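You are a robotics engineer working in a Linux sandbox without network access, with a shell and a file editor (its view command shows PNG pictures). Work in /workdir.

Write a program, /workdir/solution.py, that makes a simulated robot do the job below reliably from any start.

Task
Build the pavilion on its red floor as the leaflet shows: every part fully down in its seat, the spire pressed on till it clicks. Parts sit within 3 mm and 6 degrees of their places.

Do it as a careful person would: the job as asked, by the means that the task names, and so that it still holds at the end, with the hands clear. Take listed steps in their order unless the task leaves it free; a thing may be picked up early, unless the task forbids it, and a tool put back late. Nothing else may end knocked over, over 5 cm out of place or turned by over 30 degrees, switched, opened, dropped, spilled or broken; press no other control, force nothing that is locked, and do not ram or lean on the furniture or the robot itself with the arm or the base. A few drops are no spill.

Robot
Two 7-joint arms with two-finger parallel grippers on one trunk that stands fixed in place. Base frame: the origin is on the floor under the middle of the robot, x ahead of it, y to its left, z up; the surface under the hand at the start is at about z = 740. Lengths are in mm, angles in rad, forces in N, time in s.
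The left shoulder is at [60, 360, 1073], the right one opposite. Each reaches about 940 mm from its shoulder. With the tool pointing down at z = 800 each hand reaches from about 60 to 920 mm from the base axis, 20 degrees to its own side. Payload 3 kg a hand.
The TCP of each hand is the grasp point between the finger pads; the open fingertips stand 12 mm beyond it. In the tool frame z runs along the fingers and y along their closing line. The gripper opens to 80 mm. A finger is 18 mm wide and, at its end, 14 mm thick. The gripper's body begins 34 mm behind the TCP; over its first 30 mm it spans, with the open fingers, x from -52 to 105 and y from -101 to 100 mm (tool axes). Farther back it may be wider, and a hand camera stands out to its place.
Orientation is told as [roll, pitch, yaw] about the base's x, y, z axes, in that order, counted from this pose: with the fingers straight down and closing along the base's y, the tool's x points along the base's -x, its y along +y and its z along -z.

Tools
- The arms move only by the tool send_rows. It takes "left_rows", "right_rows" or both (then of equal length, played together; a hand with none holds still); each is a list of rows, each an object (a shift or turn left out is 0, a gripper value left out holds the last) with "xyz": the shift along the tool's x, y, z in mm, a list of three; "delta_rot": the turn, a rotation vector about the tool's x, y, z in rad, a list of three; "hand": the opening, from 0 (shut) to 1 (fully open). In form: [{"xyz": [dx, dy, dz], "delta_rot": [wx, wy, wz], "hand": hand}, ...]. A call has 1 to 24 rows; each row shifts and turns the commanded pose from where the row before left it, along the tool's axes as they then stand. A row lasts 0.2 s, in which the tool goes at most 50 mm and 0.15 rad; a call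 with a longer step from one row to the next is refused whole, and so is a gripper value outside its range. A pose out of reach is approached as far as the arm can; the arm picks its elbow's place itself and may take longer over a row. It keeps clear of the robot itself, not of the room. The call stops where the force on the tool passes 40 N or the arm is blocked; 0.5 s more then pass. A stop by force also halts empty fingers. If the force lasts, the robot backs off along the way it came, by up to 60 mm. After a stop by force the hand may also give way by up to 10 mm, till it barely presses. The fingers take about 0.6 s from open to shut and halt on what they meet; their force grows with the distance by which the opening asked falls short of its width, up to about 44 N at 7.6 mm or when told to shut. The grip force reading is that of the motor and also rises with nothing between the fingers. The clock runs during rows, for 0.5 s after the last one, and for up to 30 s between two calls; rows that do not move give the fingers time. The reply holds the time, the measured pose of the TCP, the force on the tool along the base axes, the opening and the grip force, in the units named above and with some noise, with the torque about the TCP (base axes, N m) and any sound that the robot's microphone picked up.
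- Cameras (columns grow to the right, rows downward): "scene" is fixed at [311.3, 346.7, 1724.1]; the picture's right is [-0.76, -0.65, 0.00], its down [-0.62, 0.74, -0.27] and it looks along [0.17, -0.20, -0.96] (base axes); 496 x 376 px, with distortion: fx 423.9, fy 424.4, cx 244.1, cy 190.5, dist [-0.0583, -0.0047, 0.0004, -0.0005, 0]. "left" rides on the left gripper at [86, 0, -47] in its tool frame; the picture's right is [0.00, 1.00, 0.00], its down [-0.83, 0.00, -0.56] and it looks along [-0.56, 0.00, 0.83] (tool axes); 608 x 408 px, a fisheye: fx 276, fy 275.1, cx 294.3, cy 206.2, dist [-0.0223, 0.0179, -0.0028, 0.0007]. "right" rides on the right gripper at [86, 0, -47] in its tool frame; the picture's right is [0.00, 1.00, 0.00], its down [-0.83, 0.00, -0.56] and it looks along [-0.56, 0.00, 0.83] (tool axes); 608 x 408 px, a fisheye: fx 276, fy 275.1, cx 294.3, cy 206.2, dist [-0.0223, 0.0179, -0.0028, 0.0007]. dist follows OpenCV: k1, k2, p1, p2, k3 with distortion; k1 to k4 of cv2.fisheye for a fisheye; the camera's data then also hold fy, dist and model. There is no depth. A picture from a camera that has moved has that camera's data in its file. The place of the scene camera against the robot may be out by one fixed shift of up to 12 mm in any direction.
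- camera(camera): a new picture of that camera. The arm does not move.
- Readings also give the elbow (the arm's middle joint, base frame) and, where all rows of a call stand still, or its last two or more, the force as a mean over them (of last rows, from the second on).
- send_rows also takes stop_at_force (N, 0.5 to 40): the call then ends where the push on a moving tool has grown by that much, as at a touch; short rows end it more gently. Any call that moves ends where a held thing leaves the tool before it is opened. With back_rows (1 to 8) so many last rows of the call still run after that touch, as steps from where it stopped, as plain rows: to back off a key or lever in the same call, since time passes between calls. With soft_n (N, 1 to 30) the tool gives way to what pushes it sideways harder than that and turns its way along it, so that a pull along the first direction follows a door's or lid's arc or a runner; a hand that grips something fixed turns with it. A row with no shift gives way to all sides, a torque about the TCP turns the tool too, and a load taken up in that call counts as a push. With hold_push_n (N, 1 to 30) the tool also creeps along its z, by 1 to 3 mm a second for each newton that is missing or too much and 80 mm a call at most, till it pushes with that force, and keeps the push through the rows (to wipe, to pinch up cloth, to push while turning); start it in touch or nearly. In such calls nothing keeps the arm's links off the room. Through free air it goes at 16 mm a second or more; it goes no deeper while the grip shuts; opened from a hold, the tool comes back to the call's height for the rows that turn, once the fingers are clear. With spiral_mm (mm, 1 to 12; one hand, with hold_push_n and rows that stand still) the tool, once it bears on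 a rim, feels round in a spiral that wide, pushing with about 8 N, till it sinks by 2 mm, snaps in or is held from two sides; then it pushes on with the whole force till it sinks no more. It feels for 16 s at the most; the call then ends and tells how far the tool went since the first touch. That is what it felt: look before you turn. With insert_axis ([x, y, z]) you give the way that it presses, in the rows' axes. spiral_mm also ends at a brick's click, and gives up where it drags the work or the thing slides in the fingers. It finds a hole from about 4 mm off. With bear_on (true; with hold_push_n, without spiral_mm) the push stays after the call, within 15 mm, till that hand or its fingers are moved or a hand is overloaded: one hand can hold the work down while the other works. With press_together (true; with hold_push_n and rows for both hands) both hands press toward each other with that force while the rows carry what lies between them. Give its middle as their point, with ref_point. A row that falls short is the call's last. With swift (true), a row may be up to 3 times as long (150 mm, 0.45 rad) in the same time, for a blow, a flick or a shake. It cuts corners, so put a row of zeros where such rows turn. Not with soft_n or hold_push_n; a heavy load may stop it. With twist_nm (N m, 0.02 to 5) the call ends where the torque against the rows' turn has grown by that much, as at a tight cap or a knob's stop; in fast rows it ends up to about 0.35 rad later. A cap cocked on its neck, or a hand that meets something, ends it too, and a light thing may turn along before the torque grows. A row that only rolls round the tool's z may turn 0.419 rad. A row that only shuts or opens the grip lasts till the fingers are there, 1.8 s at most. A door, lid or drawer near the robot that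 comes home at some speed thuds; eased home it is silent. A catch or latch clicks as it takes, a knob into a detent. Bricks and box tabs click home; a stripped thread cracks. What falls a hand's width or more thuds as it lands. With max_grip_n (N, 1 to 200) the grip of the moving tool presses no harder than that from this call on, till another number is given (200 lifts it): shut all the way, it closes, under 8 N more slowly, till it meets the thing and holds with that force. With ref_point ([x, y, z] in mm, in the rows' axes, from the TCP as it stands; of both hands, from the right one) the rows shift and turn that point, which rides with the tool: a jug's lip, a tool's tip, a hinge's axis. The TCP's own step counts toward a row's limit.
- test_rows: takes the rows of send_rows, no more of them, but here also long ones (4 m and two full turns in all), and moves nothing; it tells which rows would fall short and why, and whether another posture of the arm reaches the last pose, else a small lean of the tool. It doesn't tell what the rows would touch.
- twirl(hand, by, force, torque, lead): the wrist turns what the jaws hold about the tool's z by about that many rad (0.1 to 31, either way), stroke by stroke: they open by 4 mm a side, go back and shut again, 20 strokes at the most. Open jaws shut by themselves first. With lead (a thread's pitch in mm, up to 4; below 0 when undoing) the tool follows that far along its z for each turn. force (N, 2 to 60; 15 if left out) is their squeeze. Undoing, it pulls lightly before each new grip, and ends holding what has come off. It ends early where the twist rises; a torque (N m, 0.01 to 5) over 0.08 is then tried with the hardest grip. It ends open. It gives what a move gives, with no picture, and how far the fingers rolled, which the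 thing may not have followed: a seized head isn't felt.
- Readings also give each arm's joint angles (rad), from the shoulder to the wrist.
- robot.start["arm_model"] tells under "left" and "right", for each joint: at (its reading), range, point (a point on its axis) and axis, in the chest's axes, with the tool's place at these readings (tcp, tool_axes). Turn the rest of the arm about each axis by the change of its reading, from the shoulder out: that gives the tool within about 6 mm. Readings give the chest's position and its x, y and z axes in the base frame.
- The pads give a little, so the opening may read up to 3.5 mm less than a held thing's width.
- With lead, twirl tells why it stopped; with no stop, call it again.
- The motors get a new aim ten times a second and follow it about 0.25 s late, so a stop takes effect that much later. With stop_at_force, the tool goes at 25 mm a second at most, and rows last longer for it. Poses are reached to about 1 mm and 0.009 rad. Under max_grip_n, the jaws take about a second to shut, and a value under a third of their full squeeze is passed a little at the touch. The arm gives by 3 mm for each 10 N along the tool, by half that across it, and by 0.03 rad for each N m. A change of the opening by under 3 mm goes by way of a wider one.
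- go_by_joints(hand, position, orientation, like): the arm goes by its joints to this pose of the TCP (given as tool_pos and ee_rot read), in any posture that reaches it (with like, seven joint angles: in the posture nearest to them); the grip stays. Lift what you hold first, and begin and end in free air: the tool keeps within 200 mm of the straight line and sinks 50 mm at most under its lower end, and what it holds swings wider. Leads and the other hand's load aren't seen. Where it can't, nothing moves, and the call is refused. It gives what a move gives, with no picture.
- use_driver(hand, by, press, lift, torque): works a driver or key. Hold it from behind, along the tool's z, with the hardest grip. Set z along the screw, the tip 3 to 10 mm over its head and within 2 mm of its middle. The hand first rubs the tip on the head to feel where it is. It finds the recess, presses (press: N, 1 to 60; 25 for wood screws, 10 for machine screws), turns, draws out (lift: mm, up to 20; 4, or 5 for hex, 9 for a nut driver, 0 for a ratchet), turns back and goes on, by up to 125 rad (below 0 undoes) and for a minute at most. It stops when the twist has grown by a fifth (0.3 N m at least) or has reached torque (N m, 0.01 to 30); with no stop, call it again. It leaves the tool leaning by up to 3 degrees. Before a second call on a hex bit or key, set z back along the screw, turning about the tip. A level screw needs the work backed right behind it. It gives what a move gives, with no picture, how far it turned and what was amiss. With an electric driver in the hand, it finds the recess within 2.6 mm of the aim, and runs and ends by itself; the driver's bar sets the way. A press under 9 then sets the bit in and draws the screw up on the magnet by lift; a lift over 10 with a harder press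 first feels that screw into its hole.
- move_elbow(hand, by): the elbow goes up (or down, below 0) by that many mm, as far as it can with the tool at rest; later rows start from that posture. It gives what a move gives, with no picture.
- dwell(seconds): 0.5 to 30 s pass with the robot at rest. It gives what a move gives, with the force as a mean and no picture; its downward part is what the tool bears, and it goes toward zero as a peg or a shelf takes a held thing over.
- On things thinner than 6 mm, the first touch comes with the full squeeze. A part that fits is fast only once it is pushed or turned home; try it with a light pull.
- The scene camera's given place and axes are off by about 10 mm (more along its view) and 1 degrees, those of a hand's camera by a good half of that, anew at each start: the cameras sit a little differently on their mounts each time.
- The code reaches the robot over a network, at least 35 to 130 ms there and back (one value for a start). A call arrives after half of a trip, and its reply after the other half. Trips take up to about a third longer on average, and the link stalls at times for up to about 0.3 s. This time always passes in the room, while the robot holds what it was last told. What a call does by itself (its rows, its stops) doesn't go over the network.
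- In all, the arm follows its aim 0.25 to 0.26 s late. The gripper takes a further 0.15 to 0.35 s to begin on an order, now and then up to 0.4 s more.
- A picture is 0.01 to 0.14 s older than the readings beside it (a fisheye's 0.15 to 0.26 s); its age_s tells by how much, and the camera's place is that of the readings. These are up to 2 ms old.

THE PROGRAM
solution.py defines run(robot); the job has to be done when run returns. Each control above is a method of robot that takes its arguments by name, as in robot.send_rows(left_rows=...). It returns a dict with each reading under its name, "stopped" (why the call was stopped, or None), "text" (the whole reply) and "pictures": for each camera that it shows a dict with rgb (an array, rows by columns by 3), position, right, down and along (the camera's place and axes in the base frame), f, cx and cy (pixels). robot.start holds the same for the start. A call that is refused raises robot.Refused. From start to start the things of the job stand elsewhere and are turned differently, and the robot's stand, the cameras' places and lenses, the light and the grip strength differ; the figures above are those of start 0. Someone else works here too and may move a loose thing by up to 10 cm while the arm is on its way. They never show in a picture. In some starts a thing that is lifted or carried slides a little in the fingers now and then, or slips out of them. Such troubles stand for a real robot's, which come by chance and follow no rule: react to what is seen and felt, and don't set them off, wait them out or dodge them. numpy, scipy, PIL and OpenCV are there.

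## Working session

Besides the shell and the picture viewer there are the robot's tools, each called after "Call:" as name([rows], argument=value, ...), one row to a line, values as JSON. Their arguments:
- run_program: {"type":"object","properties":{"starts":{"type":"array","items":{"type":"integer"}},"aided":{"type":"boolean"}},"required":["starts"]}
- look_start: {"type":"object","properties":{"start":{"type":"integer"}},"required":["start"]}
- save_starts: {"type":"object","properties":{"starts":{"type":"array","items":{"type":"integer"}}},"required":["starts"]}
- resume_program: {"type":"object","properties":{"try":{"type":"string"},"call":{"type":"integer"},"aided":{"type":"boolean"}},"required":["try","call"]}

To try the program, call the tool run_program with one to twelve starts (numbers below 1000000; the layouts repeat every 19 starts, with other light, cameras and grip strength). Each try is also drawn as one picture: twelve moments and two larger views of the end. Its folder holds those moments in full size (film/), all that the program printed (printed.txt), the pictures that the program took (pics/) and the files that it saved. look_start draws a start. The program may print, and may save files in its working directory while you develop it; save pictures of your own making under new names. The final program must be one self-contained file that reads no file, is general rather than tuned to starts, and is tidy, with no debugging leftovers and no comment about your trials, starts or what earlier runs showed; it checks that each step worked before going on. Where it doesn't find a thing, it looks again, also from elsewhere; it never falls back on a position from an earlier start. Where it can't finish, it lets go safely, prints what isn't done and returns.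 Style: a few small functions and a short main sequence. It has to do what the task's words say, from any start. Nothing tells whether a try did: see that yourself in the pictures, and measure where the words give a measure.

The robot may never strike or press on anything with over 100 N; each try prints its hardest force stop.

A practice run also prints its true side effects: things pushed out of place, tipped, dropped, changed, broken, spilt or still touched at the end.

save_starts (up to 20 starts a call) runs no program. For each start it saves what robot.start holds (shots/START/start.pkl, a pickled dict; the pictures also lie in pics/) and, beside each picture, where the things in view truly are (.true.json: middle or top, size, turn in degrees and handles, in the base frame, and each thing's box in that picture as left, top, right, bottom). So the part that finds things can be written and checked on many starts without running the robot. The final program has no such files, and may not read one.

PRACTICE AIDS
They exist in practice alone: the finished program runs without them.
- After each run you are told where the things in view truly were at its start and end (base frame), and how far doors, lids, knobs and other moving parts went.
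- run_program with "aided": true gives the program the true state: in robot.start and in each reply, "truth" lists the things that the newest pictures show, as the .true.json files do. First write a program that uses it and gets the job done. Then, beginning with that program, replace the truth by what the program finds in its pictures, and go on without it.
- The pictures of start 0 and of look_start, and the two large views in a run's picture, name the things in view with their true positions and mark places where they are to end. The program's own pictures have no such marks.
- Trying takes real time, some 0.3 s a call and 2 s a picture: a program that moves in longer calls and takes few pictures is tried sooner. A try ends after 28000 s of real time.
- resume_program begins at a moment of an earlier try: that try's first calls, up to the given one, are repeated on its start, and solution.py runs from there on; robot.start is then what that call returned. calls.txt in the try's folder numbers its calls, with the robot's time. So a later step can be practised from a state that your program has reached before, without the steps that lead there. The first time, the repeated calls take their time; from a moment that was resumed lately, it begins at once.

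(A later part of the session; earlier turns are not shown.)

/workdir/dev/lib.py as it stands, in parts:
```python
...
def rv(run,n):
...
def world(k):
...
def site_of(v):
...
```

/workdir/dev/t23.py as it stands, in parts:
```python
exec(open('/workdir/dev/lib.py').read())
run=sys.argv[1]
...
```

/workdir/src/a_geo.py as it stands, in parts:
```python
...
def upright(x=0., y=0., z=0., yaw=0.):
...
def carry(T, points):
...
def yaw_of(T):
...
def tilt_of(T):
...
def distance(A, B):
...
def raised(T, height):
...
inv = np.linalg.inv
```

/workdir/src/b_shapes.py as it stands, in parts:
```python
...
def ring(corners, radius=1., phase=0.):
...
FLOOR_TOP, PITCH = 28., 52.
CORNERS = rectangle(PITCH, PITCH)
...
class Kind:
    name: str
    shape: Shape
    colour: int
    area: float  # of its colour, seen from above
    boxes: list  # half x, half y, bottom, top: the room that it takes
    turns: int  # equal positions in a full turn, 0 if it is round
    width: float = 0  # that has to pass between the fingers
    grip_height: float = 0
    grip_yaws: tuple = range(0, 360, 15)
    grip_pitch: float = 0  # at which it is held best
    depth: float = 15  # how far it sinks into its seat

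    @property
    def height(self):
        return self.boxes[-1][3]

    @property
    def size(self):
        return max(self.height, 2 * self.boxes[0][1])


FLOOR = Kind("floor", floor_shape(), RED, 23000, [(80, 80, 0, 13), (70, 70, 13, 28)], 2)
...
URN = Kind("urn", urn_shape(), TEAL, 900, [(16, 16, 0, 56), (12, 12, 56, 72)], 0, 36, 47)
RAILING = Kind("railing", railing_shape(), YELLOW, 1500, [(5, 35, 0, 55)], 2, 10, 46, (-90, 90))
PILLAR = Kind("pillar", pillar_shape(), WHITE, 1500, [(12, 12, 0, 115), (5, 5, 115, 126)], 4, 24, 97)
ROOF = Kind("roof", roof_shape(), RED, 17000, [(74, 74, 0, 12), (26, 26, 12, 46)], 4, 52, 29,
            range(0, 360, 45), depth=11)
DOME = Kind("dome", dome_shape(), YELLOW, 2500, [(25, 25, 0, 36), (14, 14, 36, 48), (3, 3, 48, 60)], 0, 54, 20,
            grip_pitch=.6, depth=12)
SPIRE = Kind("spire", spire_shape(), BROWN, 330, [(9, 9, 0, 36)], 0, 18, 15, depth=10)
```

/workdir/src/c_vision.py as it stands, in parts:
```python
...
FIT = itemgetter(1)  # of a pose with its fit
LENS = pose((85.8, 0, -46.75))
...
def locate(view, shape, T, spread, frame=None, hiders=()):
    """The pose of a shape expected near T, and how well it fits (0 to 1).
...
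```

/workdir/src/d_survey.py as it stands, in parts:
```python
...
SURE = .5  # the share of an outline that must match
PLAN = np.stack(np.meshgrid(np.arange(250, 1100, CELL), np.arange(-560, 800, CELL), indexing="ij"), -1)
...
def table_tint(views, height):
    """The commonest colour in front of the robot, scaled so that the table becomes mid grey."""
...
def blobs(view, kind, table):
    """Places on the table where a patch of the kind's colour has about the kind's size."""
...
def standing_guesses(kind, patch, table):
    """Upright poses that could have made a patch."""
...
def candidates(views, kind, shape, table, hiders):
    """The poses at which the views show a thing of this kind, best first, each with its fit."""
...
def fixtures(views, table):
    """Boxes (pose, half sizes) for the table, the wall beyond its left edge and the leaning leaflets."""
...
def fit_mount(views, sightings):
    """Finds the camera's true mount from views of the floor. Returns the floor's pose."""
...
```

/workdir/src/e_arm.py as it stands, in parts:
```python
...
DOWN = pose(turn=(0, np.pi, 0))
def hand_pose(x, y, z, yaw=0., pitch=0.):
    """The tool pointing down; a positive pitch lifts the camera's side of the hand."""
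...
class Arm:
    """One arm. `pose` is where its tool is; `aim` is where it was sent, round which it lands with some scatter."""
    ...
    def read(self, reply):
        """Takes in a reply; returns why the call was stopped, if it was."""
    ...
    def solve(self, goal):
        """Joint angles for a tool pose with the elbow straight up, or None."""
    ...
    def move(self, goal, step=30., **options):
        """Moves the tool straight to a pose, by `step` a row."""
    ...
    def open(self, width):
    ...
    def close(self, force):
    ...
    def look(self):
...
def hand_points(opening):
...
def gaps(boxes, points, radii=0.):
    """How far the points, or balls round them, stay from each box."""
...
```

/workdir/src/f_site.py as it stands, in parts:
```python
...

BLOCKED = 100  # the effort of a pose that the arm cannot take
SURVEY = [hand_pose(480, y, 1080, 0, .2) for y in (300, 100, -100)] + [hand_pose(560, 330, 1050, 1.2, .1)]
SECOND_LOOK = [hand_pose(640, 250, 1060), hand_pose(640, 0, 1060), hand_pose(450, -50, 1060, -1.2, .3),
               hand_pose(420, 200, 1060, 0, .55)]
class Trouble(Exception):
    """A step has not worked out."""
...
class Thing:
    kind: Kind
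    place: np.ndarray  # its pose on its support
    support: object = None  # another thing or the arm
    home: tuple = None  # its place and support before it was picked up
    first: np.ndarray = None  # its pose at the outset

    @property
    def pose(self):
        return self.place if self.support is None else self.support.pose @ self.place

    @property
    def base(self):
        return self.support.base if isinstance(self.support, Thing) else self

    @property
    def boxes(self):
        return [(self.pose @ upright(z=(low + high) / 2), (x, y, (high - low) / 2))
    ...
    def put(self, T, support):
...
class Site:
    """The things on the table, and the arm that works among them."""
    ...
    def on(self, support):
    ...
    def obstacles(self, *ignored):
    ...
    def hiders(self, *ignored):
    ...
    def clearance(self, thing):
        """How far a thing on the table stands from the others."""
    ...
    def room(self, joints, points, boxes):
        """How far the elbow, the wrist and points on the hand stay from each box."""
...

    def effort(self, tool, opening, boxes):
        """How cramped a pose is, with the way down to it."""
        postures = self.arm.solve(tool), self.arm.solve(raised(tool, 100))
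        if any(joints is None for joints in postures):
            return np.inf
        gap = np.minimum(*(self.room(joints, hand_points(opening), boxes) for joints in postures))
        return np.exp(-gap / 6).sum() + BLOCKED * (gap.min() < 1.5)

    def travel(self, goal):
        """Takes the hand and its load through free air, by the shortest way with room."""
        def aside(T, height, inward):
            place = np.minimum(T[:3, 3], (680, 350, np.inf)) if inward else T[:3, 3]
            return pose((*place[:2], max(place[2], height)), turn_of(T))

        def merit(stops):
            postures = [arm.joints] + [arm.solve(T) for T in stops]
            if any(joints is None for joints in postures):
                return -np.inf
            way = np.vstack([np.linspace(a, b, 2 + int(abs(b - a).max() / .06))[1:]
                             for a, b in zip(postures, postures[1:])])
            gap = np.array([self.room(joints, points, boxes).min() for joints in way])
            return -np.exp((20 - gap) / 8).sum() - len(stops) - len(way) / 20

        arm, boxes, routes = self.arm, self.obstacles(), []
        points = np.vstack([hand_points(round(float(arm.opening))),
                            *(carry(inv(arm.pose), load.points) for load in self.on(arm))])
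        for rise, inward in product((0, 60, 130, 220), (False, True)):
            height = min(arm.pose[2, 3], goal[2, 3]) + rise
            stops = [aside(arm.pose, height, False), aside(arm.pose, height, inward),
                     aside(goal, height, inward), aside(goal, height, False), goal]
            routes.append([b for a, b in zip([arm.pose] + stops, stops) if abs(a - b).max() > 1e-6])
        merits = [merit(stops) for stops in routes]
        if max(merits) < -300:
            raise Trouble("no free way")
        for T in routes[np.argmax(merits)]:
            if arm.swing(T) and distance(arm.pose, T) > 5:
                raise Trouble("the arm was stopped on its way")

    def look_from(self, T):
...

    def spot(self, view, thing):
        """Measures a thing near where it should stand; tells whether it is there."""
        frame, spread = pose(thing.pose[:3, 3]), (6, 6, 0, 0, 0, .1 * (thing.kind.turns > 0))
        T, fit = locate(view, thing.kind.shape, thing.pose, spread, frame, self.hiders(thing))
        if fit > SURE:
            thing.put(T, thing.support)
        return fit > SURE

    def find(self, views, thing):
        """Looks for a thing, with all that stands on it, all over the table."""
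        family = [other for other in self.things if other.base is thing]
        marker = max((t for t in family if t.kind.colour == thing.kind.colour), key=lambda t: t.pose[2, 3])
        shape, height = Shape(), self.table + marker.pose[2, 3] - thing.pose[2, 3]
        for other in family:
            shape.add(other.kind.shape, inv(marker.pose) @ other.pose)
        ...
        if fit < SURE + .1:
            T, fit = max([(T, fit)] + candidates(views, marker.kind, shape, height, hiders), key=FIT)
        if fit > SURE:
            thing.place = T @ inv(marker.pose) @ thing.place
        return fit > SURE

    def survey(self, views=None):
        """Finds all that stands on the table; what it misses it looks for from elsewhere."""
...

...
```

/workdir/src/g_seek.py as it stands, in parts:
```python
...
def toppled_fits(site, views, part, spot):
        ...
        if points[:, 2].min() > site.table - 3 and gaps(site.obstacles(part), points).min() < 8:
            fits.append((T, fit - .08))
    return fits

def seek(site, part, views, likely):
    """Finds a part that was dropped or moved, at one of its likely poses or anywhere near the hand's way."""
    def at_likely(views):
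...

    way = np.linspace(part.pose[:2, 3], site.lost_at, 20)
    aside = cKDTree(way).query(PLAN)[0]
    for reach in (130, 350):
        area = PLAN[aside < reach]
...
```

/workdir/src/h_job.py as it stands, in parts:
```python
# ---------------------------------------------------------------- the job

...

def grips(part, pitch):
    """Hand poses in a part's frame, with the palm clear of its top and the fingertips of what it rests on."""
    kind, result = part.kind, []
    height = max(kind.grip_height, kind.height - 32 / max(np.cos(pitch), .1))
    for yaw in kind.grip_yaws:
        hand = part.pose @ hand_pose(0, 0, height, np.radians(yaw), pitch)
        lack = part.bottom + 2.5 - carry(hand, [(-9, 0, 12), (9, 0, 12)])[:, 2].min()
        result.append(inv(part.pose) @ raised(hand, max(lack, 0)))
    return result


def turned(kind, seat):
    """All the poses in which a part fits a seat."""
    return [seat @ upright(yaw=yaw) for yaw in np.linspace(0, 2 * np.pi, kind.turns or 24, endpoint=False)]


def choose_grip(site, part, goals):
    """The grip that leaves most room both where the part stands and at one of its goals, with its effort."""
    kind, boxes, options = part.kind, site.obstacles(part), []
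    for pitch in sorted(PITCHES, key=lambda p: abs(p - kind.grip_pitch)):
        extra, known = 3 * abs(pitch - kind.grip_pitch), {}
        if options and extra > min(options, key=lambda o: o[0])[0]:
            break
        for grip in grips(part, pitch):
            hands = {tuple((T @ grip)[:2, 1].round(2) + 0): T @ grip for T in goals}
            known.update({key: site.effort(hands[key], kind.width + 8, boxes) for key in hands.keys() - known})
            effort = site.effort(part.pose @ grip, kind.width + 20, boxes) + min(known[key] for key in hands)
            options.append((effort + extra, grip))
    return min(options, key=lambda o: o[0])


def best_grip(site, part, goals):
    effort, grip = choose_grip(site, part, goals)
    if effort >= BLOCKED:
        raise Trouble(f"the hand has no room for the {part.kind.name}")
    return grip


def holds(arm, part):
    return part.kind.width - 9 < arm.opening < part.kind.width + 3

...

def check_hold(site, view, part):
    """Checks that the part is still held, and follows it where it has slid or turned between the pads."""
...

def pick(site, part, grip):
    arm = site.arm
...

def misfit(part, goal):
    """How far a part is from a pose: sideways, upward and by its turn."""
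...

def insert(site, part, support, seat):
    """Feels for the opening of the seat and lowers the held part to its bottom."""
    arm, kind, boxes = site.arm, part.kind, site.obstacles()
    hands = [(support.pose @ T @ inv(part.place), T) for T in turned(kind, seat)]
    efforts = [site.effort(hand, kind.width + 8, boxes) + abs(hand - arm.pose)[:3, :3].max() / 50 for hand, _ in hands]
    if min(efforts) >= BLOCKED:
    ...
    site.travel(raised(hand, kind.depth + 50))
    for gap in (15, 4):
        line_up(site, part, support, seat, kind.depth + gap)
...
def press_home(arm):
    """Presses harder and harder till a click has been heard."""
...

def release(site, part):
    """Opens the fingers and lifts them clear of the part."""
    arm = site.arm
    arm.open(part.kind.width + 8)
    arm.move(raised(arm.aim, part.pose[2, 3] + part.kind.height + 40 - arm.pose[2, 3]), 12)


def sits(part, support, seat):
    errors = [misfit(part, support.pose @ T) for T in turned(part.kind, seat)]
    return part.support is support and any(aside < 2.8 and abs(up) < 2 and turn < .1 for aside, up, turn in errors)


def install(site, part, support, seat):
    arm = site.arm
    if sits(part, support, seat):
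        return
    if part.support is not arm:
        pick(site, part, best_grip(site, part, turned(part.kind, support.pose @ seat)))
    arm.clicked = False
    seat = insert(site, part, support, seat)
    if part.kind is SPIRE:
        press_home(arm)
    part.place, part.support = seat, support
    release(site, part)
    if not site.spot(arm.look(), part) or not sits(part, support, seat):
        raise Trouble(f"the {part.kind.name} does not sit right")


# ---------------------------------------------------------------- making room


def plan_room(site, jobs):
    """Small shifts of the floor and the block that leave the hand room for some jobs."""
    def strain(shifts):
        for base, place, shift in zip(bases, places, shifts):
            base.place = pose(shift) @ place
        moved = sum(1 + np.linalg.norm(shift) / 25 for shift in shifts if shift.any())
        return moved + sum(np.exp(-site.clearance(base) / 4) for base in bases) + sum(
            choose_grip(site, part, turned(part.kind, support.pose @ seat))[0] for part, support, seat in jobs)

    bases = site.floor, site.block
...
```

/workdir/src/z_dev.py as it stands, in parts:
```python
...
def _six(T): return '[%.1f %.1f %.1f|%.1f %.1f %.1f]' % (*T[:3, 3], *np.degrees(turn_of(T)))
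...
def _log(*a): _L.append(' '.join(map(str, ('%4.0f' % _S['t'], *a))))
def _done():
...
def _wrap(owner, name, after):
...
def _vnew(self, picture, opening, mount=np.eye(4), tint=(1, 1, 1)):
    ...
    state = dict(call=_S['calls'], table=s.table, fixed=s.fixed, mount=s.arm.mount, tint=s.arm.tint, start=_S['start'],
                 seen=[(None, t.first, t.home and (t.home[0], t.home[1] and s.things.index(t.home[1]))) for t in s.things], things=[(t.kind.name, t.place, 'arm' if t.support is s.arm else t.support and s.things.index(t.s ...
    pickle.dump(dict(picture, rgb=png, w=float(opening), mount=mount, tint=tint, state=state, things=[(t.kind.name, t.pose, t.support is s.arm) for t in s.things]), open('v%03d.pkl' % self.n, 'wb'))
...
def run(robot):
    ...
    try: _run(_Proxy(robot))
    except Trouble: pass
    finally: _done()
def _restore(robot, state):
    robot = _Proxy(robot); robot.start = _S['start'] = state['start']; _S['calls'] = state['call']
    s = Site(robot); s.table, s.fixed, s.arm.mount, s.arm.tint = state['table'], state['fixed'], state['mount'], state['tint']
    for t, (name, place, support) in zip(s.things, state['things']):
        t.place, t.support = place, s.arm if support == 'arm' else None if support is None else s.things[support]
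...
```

```bash
cd /workdir; python3 - <<'E'
def sub(f,a,b):
    s=open(f).read(); assert s.count(a)==1,(f,a); open(f,'w').write(s.replace(a,b))
def between(f,a,b,new):
    s=open(f).read(); i=s.index(a); j=s.index(b,i) if b else len(s); open(f,'w').write(s[:i]+new+s[j:])
f='src/f_site.py'
between(f,'    def effort(','    def travel(','''    def effort(self, tool, opening, boxes):
        """How cramped a pose is, with the way down to it."""
        points, tools = hand_points(opening), (tool, raised(tool, 100))
        gap = gaps(boxes, carry(tool, points))
        if gap.min() > LEAST_GAP:
            postures = [self.arm.solve(T) for T in tools]
            if any(joints is None for joints in postures):
                return 10 * BLOCKED
            gap = np.minimum(*(self.room(joints, points, boxes) for joints in postures))
        return np.exp(-gap / 6).sum() if gap.min() > LEAST_GAP else BLOCKED + 10 * (LEAST_GAP - gap.min())

''')
sub(f,"BLOCKED = 100  # the effort of a pose that the arm cannot take\n","LEAST_GAP = 1.5\nBLOCKED = 100  # the least effort of a pose that the arm cannot take\n")
sub(f,'''    home: tuple = None  # its place and support before it was picked up
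    first: np.ndarray = None  # its pose at the outset
''','''    first: np.ndarray = None  # its pose at the outset
    home: np.ndarray = None  # its pose before it was last picked up
    width: float = 0  # between the fingers
    tried: tuple = ()  # the grips that it was picked up with
''')
between(f,'    def spot(','    def find(','''    def look_round(self, point, count=3):
        """Views of a point from several sides."""
        views, boxes = [], self.obstacles()
        for yaw, pitch in ((1.3, 0), (0, 0), (-1.57, 0), (-.5, .35), (.7, .5), (-1, .6), (-2.5, .4)):
            hand = hand_pose(0, 0, 0, yaw, pitch)
            poses = (pose(point - carry(hand @ LENS, (0, 0, away))) @ hand for away in (250, 300))
            free = next((T for T in poses if self.effort(T, 80, boxes) < .5), None)
            if free is not None and len(views) < count:
                views.append(self.look_from(free))
        return views

    def spot(self, view, thing):
        """Measures a thing near where it should be; tells whether it is there."""
        spread = 6, 6, 0, 0, 0, .1 * (thing.kind.turns > 0 or thing.toppled)
        T, fit = locate(view, thing.kind.shape, thing.pose, spread, pose(thing.pose[:3, 3]), self.hiders(thing))
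        if fit > SURE:
            thing.put(T, thing.support)
        return fit > SURE

''')
sub(f,'''    @property
    def bottom(self):''','''    @property
    def toppled(self):
        return tilt_of(self.pose) > .1

    @property
    def bottom(self):''')
sub(f,'''            T, fit = max([(T, fit)] + candidates(views, marker.kind, shape, height, hiders), key=FIT)
''','''            others = self.obstacles(*family)
            T, fit = max([(T, fit)] + [found for found in candidates(views, marker.kind, shape, height, hiders)
                                       if gaps(others, carry(found[0], [(0, 0, 10)])).min() > 0], key=FIT)
''')
between(f,'    def survey(',None,'''    def survey(self, views, *ignored):
        """Finds all that stands on the table; what it misses it looks for from elsewhere, and returns if in vain."""
        missing = [thing for thing in self.on(None) if thing not in ignored and not self.find(views, thing)]
        if missing:
            views = [self.look_from(T) for T in SECOND_LOOK]
        return [thing for thing in missing if not self.find(views, thing)]

    def overview(self):
        return [self.look_from(T) for T in SURVEY]

    def calibrate(self, views):
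        """Finds the camera's tint and mount, the table's height and the fixtures."""
        def sighting(view):
            fits = [locate(view, FLOOR.shape, guess, (20, 20, 20, 0, 0, .15)) for patch in
                    blobs(view, FLOOR, self.table) for guess in standing_guesses(FLOOR, patch, self.table)]
            return view, *max(fits, key=FIT, default=(None, 0))

        tint = table_tint(views, self.table)
        self.arm.tint = self.arm.tint * tint
        for view in views:
            view.rgb /= tint
        self.fixed = fixtures(views, self.table)
        seen = [sighting(view) for view in views]
        _, floor, fit = max(seen, key=itemgetter(2))
        if fit < SURE:
            raise Trouble("the floor is not in sight")
        seen += [sighting(view) for view in self.look_round(np.r_[floor[:2, 3], self.table + FLOOR_TOP], 4)]
        seen = [(view, T @ upright(yaw=np.pi * (T[:3, 0] @ floor[:3, 0] < 0))) for view, T, fit in seen if fit > .7]
        floor, fit = fit_mount(*zip(*seen)) if len(seen) > 3 else (None, 0)
        if fit < .75:
            raise Trouble("the views of the floor disagree")
        self.floor.place, self.table, self.arm.mount = floor, floor[2, 3], seen[0][0].mount
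        for view in views:
            view.mount = self.arm.mount
        self.fixed = fixtures(views, self.table)


''')
f='src/g_seek.py'
sub(f,'''            fits.append((T, fit - .08))''','''            spin = 0 if kind.turns else np.arctan2(T[2, 1], T[2, 0])  # lays a round part's y level
            fits.append((T @ upright(yaw=spin), fit - .08))''')
sub(f,'''def seek(site, part, views, likely):
    """Finds a part that was dropped or moved, at one of its likely poses or anywhere near the hand's way."""''','''def seek(site, part, views, likely):
    """Finds a part that was dropped or moved: at one of its likely poses, or near the way between them."""''')
sub(f,'''    way = np.linspace(part.pose[:2, 3], site.lost_at, 20)
    aside = cKDTree(way).query(PLAN)[0]
''','''    aside = cKDTree(np.linspace(likely[0][:2, 3], likely[-1][:2, 3], 20)).query(PLAN)[0]
''')
f='src/h_job.py'
between(f,'# ------','STEPS =','''# ---------------------------------------------------------------- handling a part

PITCHES = np.arange(-2, 10) / 5
SQUEEZE, TOUCH = 18, 3
NUDGES = ((0, 0), (0, 0), (.9, 0), (-.9, 0), (0, .8), (0, -.8), (1.8, 0), (-1.8, 0))
''')
between(f,'STEPS =','def check_hold(','''

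def grips(part, pitch):
    """Hand poses in a part's frame, with the palm clear of the part and the fingertips of what it rests on."""
    points, bottom, result = part.points, part.bottom, []
    for yaw in part.kind.grip_yaws:
        hand = part.pose @ hand_pose(0, 0, part.kind.grip_height, np.radians(yaw), pitch)
        hand = raised(hand, max(bottom + 3 - carry(hand, [(-9, 0, 12), (9, 0, 12)])[:, 2].min(), 0))
        back = min(carry(inv(hand), points)[:, 2].min() + 32, 0)
        if back > -5:
            result.append(inv(part.pose) @ hand @ pose((0, 0, back)))
    return result


def span(kind, grip):
    """The width of a part between the fingers; a railing may also be held by its ends."""
    return 70 if kind is RAILING and abs(grip[1, 1]) > .7 else kind.width


def turned(kind, seat):
    """All the poses in which a part fits a seat."""
    return [seat @ upright(yaw=yaw) for yaw in np.linspace(0, 2 * np.pi, kind.turns or 24, endpoint=False)]


def choose_grip(site, part, goals):
    """The grip that leaves most room both where the part is and at one of its goals, and its effort."""
    def effort(hand, opening):
        key = opening, *(hand[:3, 1:] * (20, 20, .5)).round().flat
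        if key not in known:
            known[key] = site.effort(hand, min(opening, 80), boxes)
        return known[key]

    kind, boxes, known, best = part.kind, site.obstacles(part), {}, (None, np.inf)
    for pitch in sorted(PITCHES, key=lambda p: abs(p - kind.grip_pitch)):
        for grip in grips(part, pitch):
            width = span(kind, grip)
            total = 3 * abs(pitch - kind.grip_pitch) + 2 * (width > kind.width)
            total += sum(abs(grip - other)[:3, :3].max() < .3 for other in part.tried)
            if total < best[1]:
                total += effort(part.pose @ grip, width + 20)
            if total < best[1]:
                best = min(best, (grip, total + min(effort(T @ grip, width + 8) for T in goals)), key=itemgetter(1))
    return best


def holds(arm, part):
    return part.support is arm and part.width - 9 < arm.opening < part.width + 3


def grasp(site, part, goals):
    """Comes down on a part, watching that it stays where it is, and closes on it."""
    arm, name = site.arm, part.kind.name
    grip, effort = choose_grip(site, part, goals)
    if effort >= BLOCKED:
        raise Trouble(f"the hand has no room for the {name}")
    part.tried, part.width = part.tried + (grip,), span(part.kind, grip)
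    above = part.points[:, 2].max() + 22 - (part.pose @ grip)[2, 3]
    arm.open(part.width + 20)
    site.travel(raised(part.pose @ grip, above + 40))
    for height, step in ((above, 10), (0, 4), (0, 1)):
        if not site.spot(arm.look(), part):
            raise Trouble(f"the {name} is not where it was")
        if arm.move(raised(part.pose @ grip, height), step, stop_at_force=TOUCH):
            raise Trouble(f"the hand met something on its way down to the {name}")
    arm.close(SQUEEZE)
    if not part.width - 9 < arm.opening < part.width + 3 or not site.spot(arm.look(), part):
        raise Trouble(f"the grip on the {name} failed")


''')
between(f,'def pick(','def misfit(','''def pick(site, part, goals):
    arm = site.arm
    grasp(site, part, goals)
    part.home, arm.clicked = part.pose, False
    part.put(part.pose, arm)
    arm.move(raised(arm.aim, 20), 5)
    arm.move(raised(arm.aim, 40), 15)
    check_hold(site, arm.look(), part)


def bring(site, part, goals, height):
    """Carries the held part to a height over the goal at which the hand has most room. Returns its index."""
    arm, boxes = site.arm, site.obstacles()
    hands = [goal @ inv(part.place) for goal in goals]
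    efforts = [site.effort(hand, min(part.width + 8, 80), boxes) + abs(hand - arm.pose)[:3, :3].max() / 50
               for hand in hands]
    if min(efforts, default=BLOCKED) >= BLOCKED:
        raise Trouble(f"the hand has no room to put the {part.kind.name} down")
    site.travel(raised(hands[np.argmin(efforts)], height))
    return np.argmin(efforts)


''')
between(f,'def insert(','    for gap in (15','''def insert(site, part, support, seat):
    """Feels for the opening of the seat and lowers the held part to its bottom. Returns its place there."""
    arm, kind = site.arm, part.kind
    seat = turned(kind, seat)[bring(site, part, turned(kind, support.pose @ seat), kind.depth + 50)]
''')
between(f,'def release(',None,'''def release(site, part):
    """Opens the fingers and lifts them clear of the part."""
    arm = site.arm
    arm.open(part.width + 8)
    arm.move(raised(arm.aim, part.pose[2, 3] + part.kind.height + 40 - arm.pose[2, 3]), 12)


def free_places(site, part):
    """Upright poses on the clearest patches of the table between the places where things stood."""
    others = site.obstacles(part)[1:]
    middles = {tuple((a.first[:2, 3] + b.first[:2, 3]) / 2) for a, b in product(site.things[:6], repeat=2)}
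    clear = sorted((gaps(others, np.array([(*xy, site.table + 10)])).min(), xy) for xy in middles)
    return [upright(*xy, site.table, yaw) for gap, xy in clear[-5:] if gap > 1.5 * part.kind.boxes[0][1] + 10
            for yaw in np.arange(12) * np.pi / 6]


def set_down(site, part):
    """Stands the held part on a free patch of the table."""
    arm, places = site.arm, free_places(site, part)
    place = places[bring(site, part, places, 40)]
    check_hold(site, arm.look(), part)
    arm.move(raised(place, 8) @ inv(part.place), 8, stop_at_force=2 * TOUCH)
    arm.move(raised(arm.aim, -20), 1.5, stop_at_force=TOUCH)
    part.home = upright(*part.pose[:2, 3], site.table, yaw_of(place))
    part.put(part.home, None)
    release(site, part)


def sits(part, support, seat):
    errors = [misfit(part, support.pose @ T) for T in turned(part.kind, seat)]
    return any(aside < 2.8 and abs(up) < 2 and turn < .1 for aside, up, turn in errors)


def install(site, part, support, seat):
    """Takes a part from wherever it is to its seat, and checks that it sits there."""
    arm = site.arm
    if part.support is not arm:
        if part.toppled and choose_grip(site, part, free_places(site, part))[1] < BLOCKED:
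            pick(site, part, free_places(site, part))
            set_down(site, part)
        pick(site, part, turned(part.kind, support.pose @ seat))
    seat = insert(site, part, support, seat)
    if part.kind is SPIRE:
        press_home(arm)
    part.place, part.support = seat, support
    release(site, part)
    if not site.spot(arm.look(), part) or not sits(part, support, seat):
        raise Trouble(f"the {part.kind.name} does not sit right")


# ---------------------------------------------------------------- making room

CRAMPED, MOST_SHIFT = 4, 37


def handle(site, base):
    """The low part in the floor or the block that is best to drag it by, if one can be gripped."""
    efforts = {part: choose_grip(site, part, [part.pose])[1] for part in site.on(base) if part.kind in (URN, RAILING)}
    return min((part for part in efforts if efforts[part] < BLOCKED), key=efforts.get, default=None)


def plan_room(site, jobs):
    """Small shifts of the floor and the block that leave the hand room for the jobs."""
    def strain(shifts):
        for base, place, shift in zip(bases, places, shifts):
            base.place = pose(shift) @ place
        if any(shift.any() and distance(base.pose, base.first) > MOST_SHIFT for base, shift in zip(bases, shifts)):
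            return np.inf
        crowding = sum(1 + np.linalg.norm(shift) / 25 + np.exp(-site.clearance(base) / 3 + 1)
                       for base, shift in zip(bases, shifts) if shift.any())
        return crowding + sum(choose_grip(site, part, turned(part.kind, support.pose @ seat))[1]
                              for part, support, seat in jobs)

    bases = [base for base in (site.floor, site.block) if handle(site, base)]
    places, shifts = [base.place for base in bases], np.zeros((len(bases), 3))
    steps = [np.outer(which, (*step, 0)) for which in np.eye(len(bases)) for step in ring(8, 10)]
    least = strain(shifts)
    while steps and least > CRAMPED:
        best, lesser = min(((s, strain(s)) for s in shifts + steps), key=itemgetter(1))
        if lesser >= least:
            break
        shifts, least = best, lesser
    strain(0 * shifts)
    return [(base, shift) for base, shift in zip(bases, shifts) if shift.any()]


def drag(site, base, shift):
    """Slides the floor or the block over the table by a part that stands in it."""
    arm, part = site.arm, handle(site, base)
    if part:
        grasp(site, part, [pose(shift) @ part.pose])
        before, part.tried = arm.pose, ()
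        arm.move(pose(shift) @ arm.aim, 3, stop_at_force=15)
        base.place = arm.pose @ inv(before) @ base.place
        release(site, part)


def make_room(site, jobs):
    for _ in range(3):
        shifts = plan_room(site, jobs)
        if not shifts:
            return
        for base, shift in shifts:
            drag(site, base, shift)
        site.survey(site.overview())


# ---------------------------------------------------------------- the job

ATTEMPTS = 6
STEPS = [(URN, FLOOR, [upright(z=13)]),
         (RAILING, FLOOR, [upright(x, 0, 13) for x in (-PITCH, PITCH)]),
         (PILLAR, FLOOR, [upright(x, y, 13) for x, y in CORNERS]),
         (ROOF, FLOOR, [upright(z=128)]),
         (DOME, ROOF, [upright(z=34.2)]),
         (SPIRE, DOME, [upright(z=50.6)])]


def prepare(site, idle):
    """Parks the other arm, calibrates the camera and finds everything. Returns the jobs in their order."""
    idle.move(hand_pose(*idle.pose[:2, 3], 1100))
    idle.move(hand_pose(300, -480, 1100), 45)
    site.arm.move(hand_pose(site.arm.pose[0, 3], min(site.arm.pose[1, 3], 350), 1080))
    for poses in (SURVEY, SURVEY + SECOND_LOOK, SURVEY):
        try:
            views = [site.look_from(T) for T in poses]
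            site.calibrate(views)
            for thing in site.survey(views):
                raise Trouble(f"the {thing.kind.name} is not in sight")
            break
        except Trouble as trouble:
            print("Trouble:", trouble)
    else:
        raise Trouble("the parts were not all found")
    for thing in site.things:
        thing.first = thing.home = thing.pose
    by_kind = sorted(site.things, key=lambda thing: thing.pose[1, 3])
    return [(part, support, seat) for kind, support_kind, seats in STEPS
            for support in by_kind if support.kind is support_kind
            for part, seat in zip((thing for thing in by_kind if thing.kind is kind), seats)]


def withdraw(site):
    """Lifts the hand out of the work, opening it first unless it holds a part."""
    arm = site.arm
    if not any(holds(arm, load) for load in site.on(arm)):
        for load in site.on(arm):
            load.put(load.home, None)
        arm.open(arm.opening + 12)
    arm.move(raised(arm.aim, np.clip(site.table + 260 - arm.pose[2, 3], 30, 200)), 10, stop_at_force=20)


def recover(site, part, support, seat, regrip):
    """Finds out how things stand after a trouble."""
    withdraw(site)
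    views = site.overview()
    site.survey(views, part)
    if holds(site.arm, part):
        return set_down(site, part) if regrip else None
    was_on, was_at = part.support, part.pose
    part.put(part.home, None)
    seek(site, part, views, [part.home, was_at, support.pose @ seat])
    if sits(part, support, seat):
        part.put(part.pose, support)
    elif distance(part.pose, was_at) < 5 and was_on is not support:
        part.put(part.pose, was_on)


def persist(site, jobs):
    """Does the first of the jobs, anew after each trouble."""
    part, support, seat = jobs[0]
    for attempt in range(ATTEMPTS):
        try:
            if attempt:
                recover(site, part, support, seat, regrip=attempt % 2 == 0)
            if part.support is support and (part.kind is not SPIRE or site.arm.clicked):
                return
            if part.kind is RAILING and not site.on(site.arm):
                make_room(site, [job for job in jobs if job[0].kind is RAILING])
            return install(site, part, support, seat)
        except Trouble as trouble:
            print("Trouble:", trouble)
    raise Trouble(f"the {part.kind.name} and what follows it are not in place")


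def give_up(site):
    """Leaves the hand empty and out of the work."""
    withdraw(site)
    for load in site.on(site.arm):
        try:
            set_down(site, load)
        except Trouble:
            site.arm.move(raised(site.arm.aim, site.table - load.bottom), 4, stop_at_force=TOUCH)
            load.put(load.pose, None)
            release(site, load)


def run(robot):
    site = Site(robot)
    try:
        jobs = prepare(site, Arm(robot, "right"))
        for done in range(len(jobs)):
            persist(site, jobs[done:])
        print("The pavilion is built.")
    except Trouble as trouble:
        print("Not done:", trouble)
        give_up(site)


''')
sub('src/b_shapes.py','2, 10, 46, (-90, 90))','2, 10, 46, range(0, 360, 90))')
sub('src/b_shapes.py','0, 18, 15, depth=10)','0, 18, 11, depth=10)')
s=open('src/z_dev.py').read()
import re
s=re.sub(r"_wrap\(globals\(\), 'best_grip'.*\n","""_grasp = grasp
def grasp(site, p, goals):
    r, e = choose_grip(site, p, goals)
    if r is not None: _log('GRIP', p.kind.name, '%.1f' % e, 'at', p.pose[:3, 3], 'tilt %.0f' % np.degrees(tilt_of(p.pose)), 'h', r[:3, 3], 'yaw,pitch', np.degrees(Rotation.from_matrix((p.pose @ r @ DOWN)[:3, :3]).as_euler('xyz'))[::-1])
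    _grasp(site, p, goals)
_wrap(globals(), 'seek', lambda r, s, p, *a: _log('SEEK', p.kind.name, p.pose[:3, 3], 'tilt %.0f' % np.degrees(tilt_of(p.pose))))
_wrap(globals(), 'colour_spots', lambda r, *a: _log('  spots', [x.round().tolist() for x in r]))
for _n in ('standing_fits', 'toppled_fits'): _wrap(globals(), _n, lambda r, s, v, p, spot, _n=_n: _log('  ', _n, [x.n for x in v], *[('%.2f' % f, _six(T)) for T, f in sorted(r, key=FIT)[-1:]]))
_wrap(globals(), 'set_down', lambda r, s, p: _log('SET DOWN', p.pose[:3, 3]))
""",s)
s=s.replace("seen=[(None, t.first, t.home and (t.home[0], t.home[1] and s.things.index(t.home[1]))) for t in s.things]","seen=[(t.width, t.first, t.home) for t in s.things]")
s=re.sub(r"    for t, \(seen, first, home\) in .*\n","    for t, (width, first, home) in zip(s.things, state['seen']): t.width, t.first, t.home = width or 0, first, home if isinstance(home, np.ndarray) else t.pose\n",s)
s=s.replace("    except Trouble: pass\n    finally: _done()\ndef _restore","    finally: _done()\ndef _jobs(site):\n    by = sorted(site.things, key=lambda t: t.first[1, 3])\n    return [(p, s, q) for k, sk, seats in STEPS for s in by if s.kind is sk for p, q in zip((t for t in by if t.kind is k), seats)]\ndef _restore")
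open('src/z_dev.py','w').write(s)
E
cat > dev/t20.py <<'E'
exec(open('/workdir/dev/lib.py').read())
for k in sys.argv[1:]:
    s=world(int(k)) if k.isdigit() else site_of(rv(k.split(':')[0],int(k.split(':')[1]))); out=[]; t0=time.time()
    for t in s.things:
        if t.first is None: t.first=t.pose
    for kind,sk,seats in STEPS:
        sup=next(t for t in s.things if t.kind is sk)
        parts=sorted((t for t in s.things if t.kind is kind),key=lambda t:t.pose[1,3]); jobs=[(p,sup,q) for p,q in zip(parts,seats)]
        for j,(p,sup,q) in enumerate(jobs):
            if p.support is sup: continue
            if kind is RAILING:
                for b,sh in plan_room(s,jobs[j:]):
                    b.place=pose(sh)@b.place; out.append('DRAG %s %s c%.0f'%(b.kind.name,sh[:2].round(),s.clearance(b)))
            g,e=choose_grip(s,p,turned(kind,sup.pose@q)); out.append('%s %s%.1f'%(kind.name[:2],'**'*int(e>50),e)+('@%.1f'%-np.arcsin((g@DOWN)[2,0]))*int(abs(g[2,0])>.01)+'W'*int(span(kind,g)>60))
            p.place,p.support=q,sup
    print(k,' '.join(out),'%.0fs'%(time.time()-t0),flush=True)
E
export OMP_NUM_THREADS=1 OPENBLAS_NUM_THREADS=1; (python3 dev/t20.py 021_start32:30 0 1 2 3 4 5 6 7 8 > /tmp/o1 2>&1 &  python3 dev/t20.py 9 10 11 12 13 14 15 16 17 18 > /tmp/o2 2>&1; wait); cat /tmp/o1 /tmp/o2 | sed 's/pi 0.[01] //g'
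```

```text
021_start32:30 ra 6.3@1.0W ra 1.5 ro 0.1 do 0.6@0.6 sp 1.0 12s
0 ur 0.0 DRAG block [ -0. -10.] c34 ra 0.9 ra 1.5 ro 0.1 do 0.6@0.6 sp 1.0 14s
1 ur 0.0 ra 0.9 ra 1.1 ro 0.7@0.2 do 0.7@0.6 sp 1.0 7s
2 ur 0.0 ra 0.9 ra 3.0@0.2 ro 0.1 do 0.6@0.6 sp 1.0 5s
3 ur 0.0 ra 0.9 ra 1.0 ro 0.1 do 1.5@0.6 sp 1.1 5s
4 ur 0.0 ra 1.8 ra 1.4 ro 0.7@0.2 do 0.6@0.6 sp 1.0 7s
5 ur 0.0 DRAG block [ -0. -20.] c68 ra 0.9 ra 1.4 ro 0.7@-0.2 do 0.6@0.6 sp 1.0 21s
6 ur 0.0 DRAG floor [  7. -17.] c8 ra 1.6 ra 0.9 ro 0.1 do 0.6@0.6 sp 1.1 25s
7 ur 0.0 ra 0.9 ra 1.0 ro 0.1 do 0.6@0.6 sp 1.2 6s
8 ur 0.0 DRAG block [ -0. -10.] c48 ra 0.9 ra 1.6 pi 0.2 ro 0.1 do 0.6@0.6 sp 3.0@-0.4 14s
9 ur 0.1 DRAG block [ -0. -20.] c41 ra 0.9 ra 1.2 ro 0.1 do 0.6@0.6 sp 1.0 19s
10 ur 0.0 ra 0.9 ra 1.6 pi 0.2 pi 0.4 ro 0.1 do 0.6@0.6 sp 1.8@0.2 6s
11 ur 0.0 ra 1.0 ra 2.2@0.2 ro 0.1 do 0.6@0.6 sp 1.0 7s
12 ur 0.0 DRAG floor [-10. -20.] c38 ra 1.2 ra 1.4 ro 0.1 do 0.6@0.6 sp 1.1 30s
13 ur 0.0 ra 1.1 ra **198.0@0.8W pi 0.3 pi 0.3 ro 0.1 do 0.6@0.6 sp 1.0 18s
14 ur 0.0 DRAG floor [-10.   0.] c27 ra 1.5 ra 1.0 ro 0.1 do 0.6@0.6 sp 1.0 13s
15 ur 0.1 DRAG block [ -3. -27.] c27 ra 0.9 ra 1.1 ro 0.1 do 0.6@0.6 sp 1.0 28s
16 ur 0.0 ra 0.9 ra 1.6 pi 0.2 ro 0.1 do 0.6@0.6 sp 1.0 5s
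17 ur 0.0 ra 0.9 ra 1.0 ro 1.3@0.4 do 0.6@0.6 sp 1.0 6s
18 ur 0.0 ra 0.9 ra 1.7 ro 0.1 do 0.6@0.6 sp 1.2 6s
```

```bash
cd /workdir; python3 - <<'E'
def sub(f,a,b):
    s=open(f).read(); assert s.count(a)==1,(f,a); open(f,'w').write(s.replace(a,b))
sub('src/h_job.py','''    steps = [np.outer(which, (*step, 0)) for which in np.eye(len(bases)) for step in ring(8, 10)]
''','''    steps = [np.outer(which, (*step, 0)) for which in product((0, 1), repeat=len(bases)) if any(which)
             for step in ring(8, 10)]
''')
E
cat > /tmp/s.py <<'E'
exec(open('/workdir/dev/lib.py').read())
s=site_of(rv('021_start32',30)); T=s.things
print([handle(s,b) and handle(s,b).kind.name for b in (s.floor,s.block)], s.clearance(s.floor), s.clearance(s.block))
P=s.floor.place
for sh in [(0,0),*ring(8,10),*ring(8,20)]:
    s.floor.place=pose((*sh,0))@P
    print(np.round(sh), ['%.1f'%choose_grip(s,T[i],turned(RAILING,s.floor.pose@upright(x,0,13)))[1] for i,x in ((7,-52),(6,52),(7,52),(6,-52))], '%.0f'%s.clearance(s.floor))
print([t.pose[:2,3] for t in T[6:8]])
E
export OMP_NUM_THREADS=1 OPENBLAS_NUM_THREADS=1; (python3 dev/t20.py 13 15 6 > /tmp/o1 2>&1 & python3 /tmp/s.py; wait); sed 's/pi 0.[01] //g' /tmp/o1
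```

```text
['urn', 'railing'] 20.878161168066228 20.878161168066228
[0 0] ['6.3', '1.5', '1.0', '105.7'] 21
[10.  0.] ['5.8', '1.8', '1.3', '105.7'] 21
[7. 7.] ['6.1', '1.8', '1.3', '105.7'] 14
[ 0. 10.] ['6.6', '1.6', '1.0', '105.7'] 11
[-7.  7.] ['6.7', '1.5', '0.9', '105.7'] 14
[-10.   0.] ['6.5', '1.4', '0.9', '105.7'] 20
[-7. -7.] ['6.0', '1.4', '0.9', '105.7'] 28
[ -0. -10.] ['5.8', '1.5', '1.0', '105.7'] 31
[ 7. -7.] ['5.8', '1.6', '1.1', '105.7'] 28
[20.  0.] ['5.7', '3.0', '2.0', '105.7'] 22
[14. 14.] ['6.0', '3.0', '1.9', '105.7'] 7
[ 0. 20.] ['6.7', '1.7', '1.2', '105.7'] 1
[-14.  14.] ['105.2', '1.4', '0.9', '105.7'] 6
[-20.   0.] ['6.6', '1.4', '0.9', '105.7'] 20
[-14. -14.] ['5.8', '1.4', '0.9', '105.7'] 34
[ -0. -20.] ['5.7', '1.4', '0.9', '105.7'] 41
[ 14. -14.] ['5.6', '1.8', '1.2', '105.7'] 36
[array([485.68, 440.91]), array([488.58, 367.61])]
13 ur 0.0 ra 1.1 ra **198.0@0.8W pi 0.3 pi 0.3 ro 0.1 do 0.6@0.6 sp 1.0 15s
15 ur 0.1 DRAG block [ -3. -27.] c27 ra 0.9 ra 1.1 ro 0.1 do 0.6@0.6 sp 1.0 33s
6 ur 0.0 DRAG floor [  7. -17.] c8 ra 1.6 ra 0.9 ro 0.1 do 0.6@0.6 sp 1.1 23s
```

```bash
cd /workdir && ls && ls src dev runs | head -120 && wc -l src/*.py
```

```text
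data
dev
pics
runs
shots
solution.py
src
start0
truth.txt
dev:
base.py
build.sh
dims.py
e1.py
e2.py
e3.py
e4.py
e5.py
e6.py
e7.py
geo.py
kin.py
lib.py
mont.py
plan.py
resume.py
t1.py
t10.py
t11.py
t12.py
t13.py
t14.py
t15.py
t16.py
t17.py
t18.py
t19.py
t2.py
t20.py
t21.py
t22.py
t23.py
t3.py
t4.py
t5.py
t6.py
t7.py
t8.py
t9.py

runs:
002_start11
003_start0
004_start0
005_start0
006_start0
007_start0
008_start0
009_start0
010_start0
011_start14
012_start0
012_start1
012_start2
012_start3
012_start4
012_start5
012_start6
012_start7
012_start8
013_start10
013_start11
013_start12
013_start13
013_start15
013_start16
013_start17
013_start18
013_start9
014_start3
015_start3
016_start3
017_start3
018_start3
019_start3
020_start3
021_start19
021_start24
021_start25
021_start27
021_start32
021_start36
022_start24
023_start36

src:
a_geo.py
b_shapes.py
c_vision.py
d_survey.py
e_arm.py
f_site.py
g_seek.py
h_job.py
z_dev.py
   61 src/a_geo.py
  198 src/b_shapes.py
  160 src/c_vision.py
  135 src/d_survey.py
  131 src/e_arm.py
  201 src/f_site.py
   82 src/g_seek.py
  368 src/h_job.py
   91 src/z_dev.py
 1427 total
```

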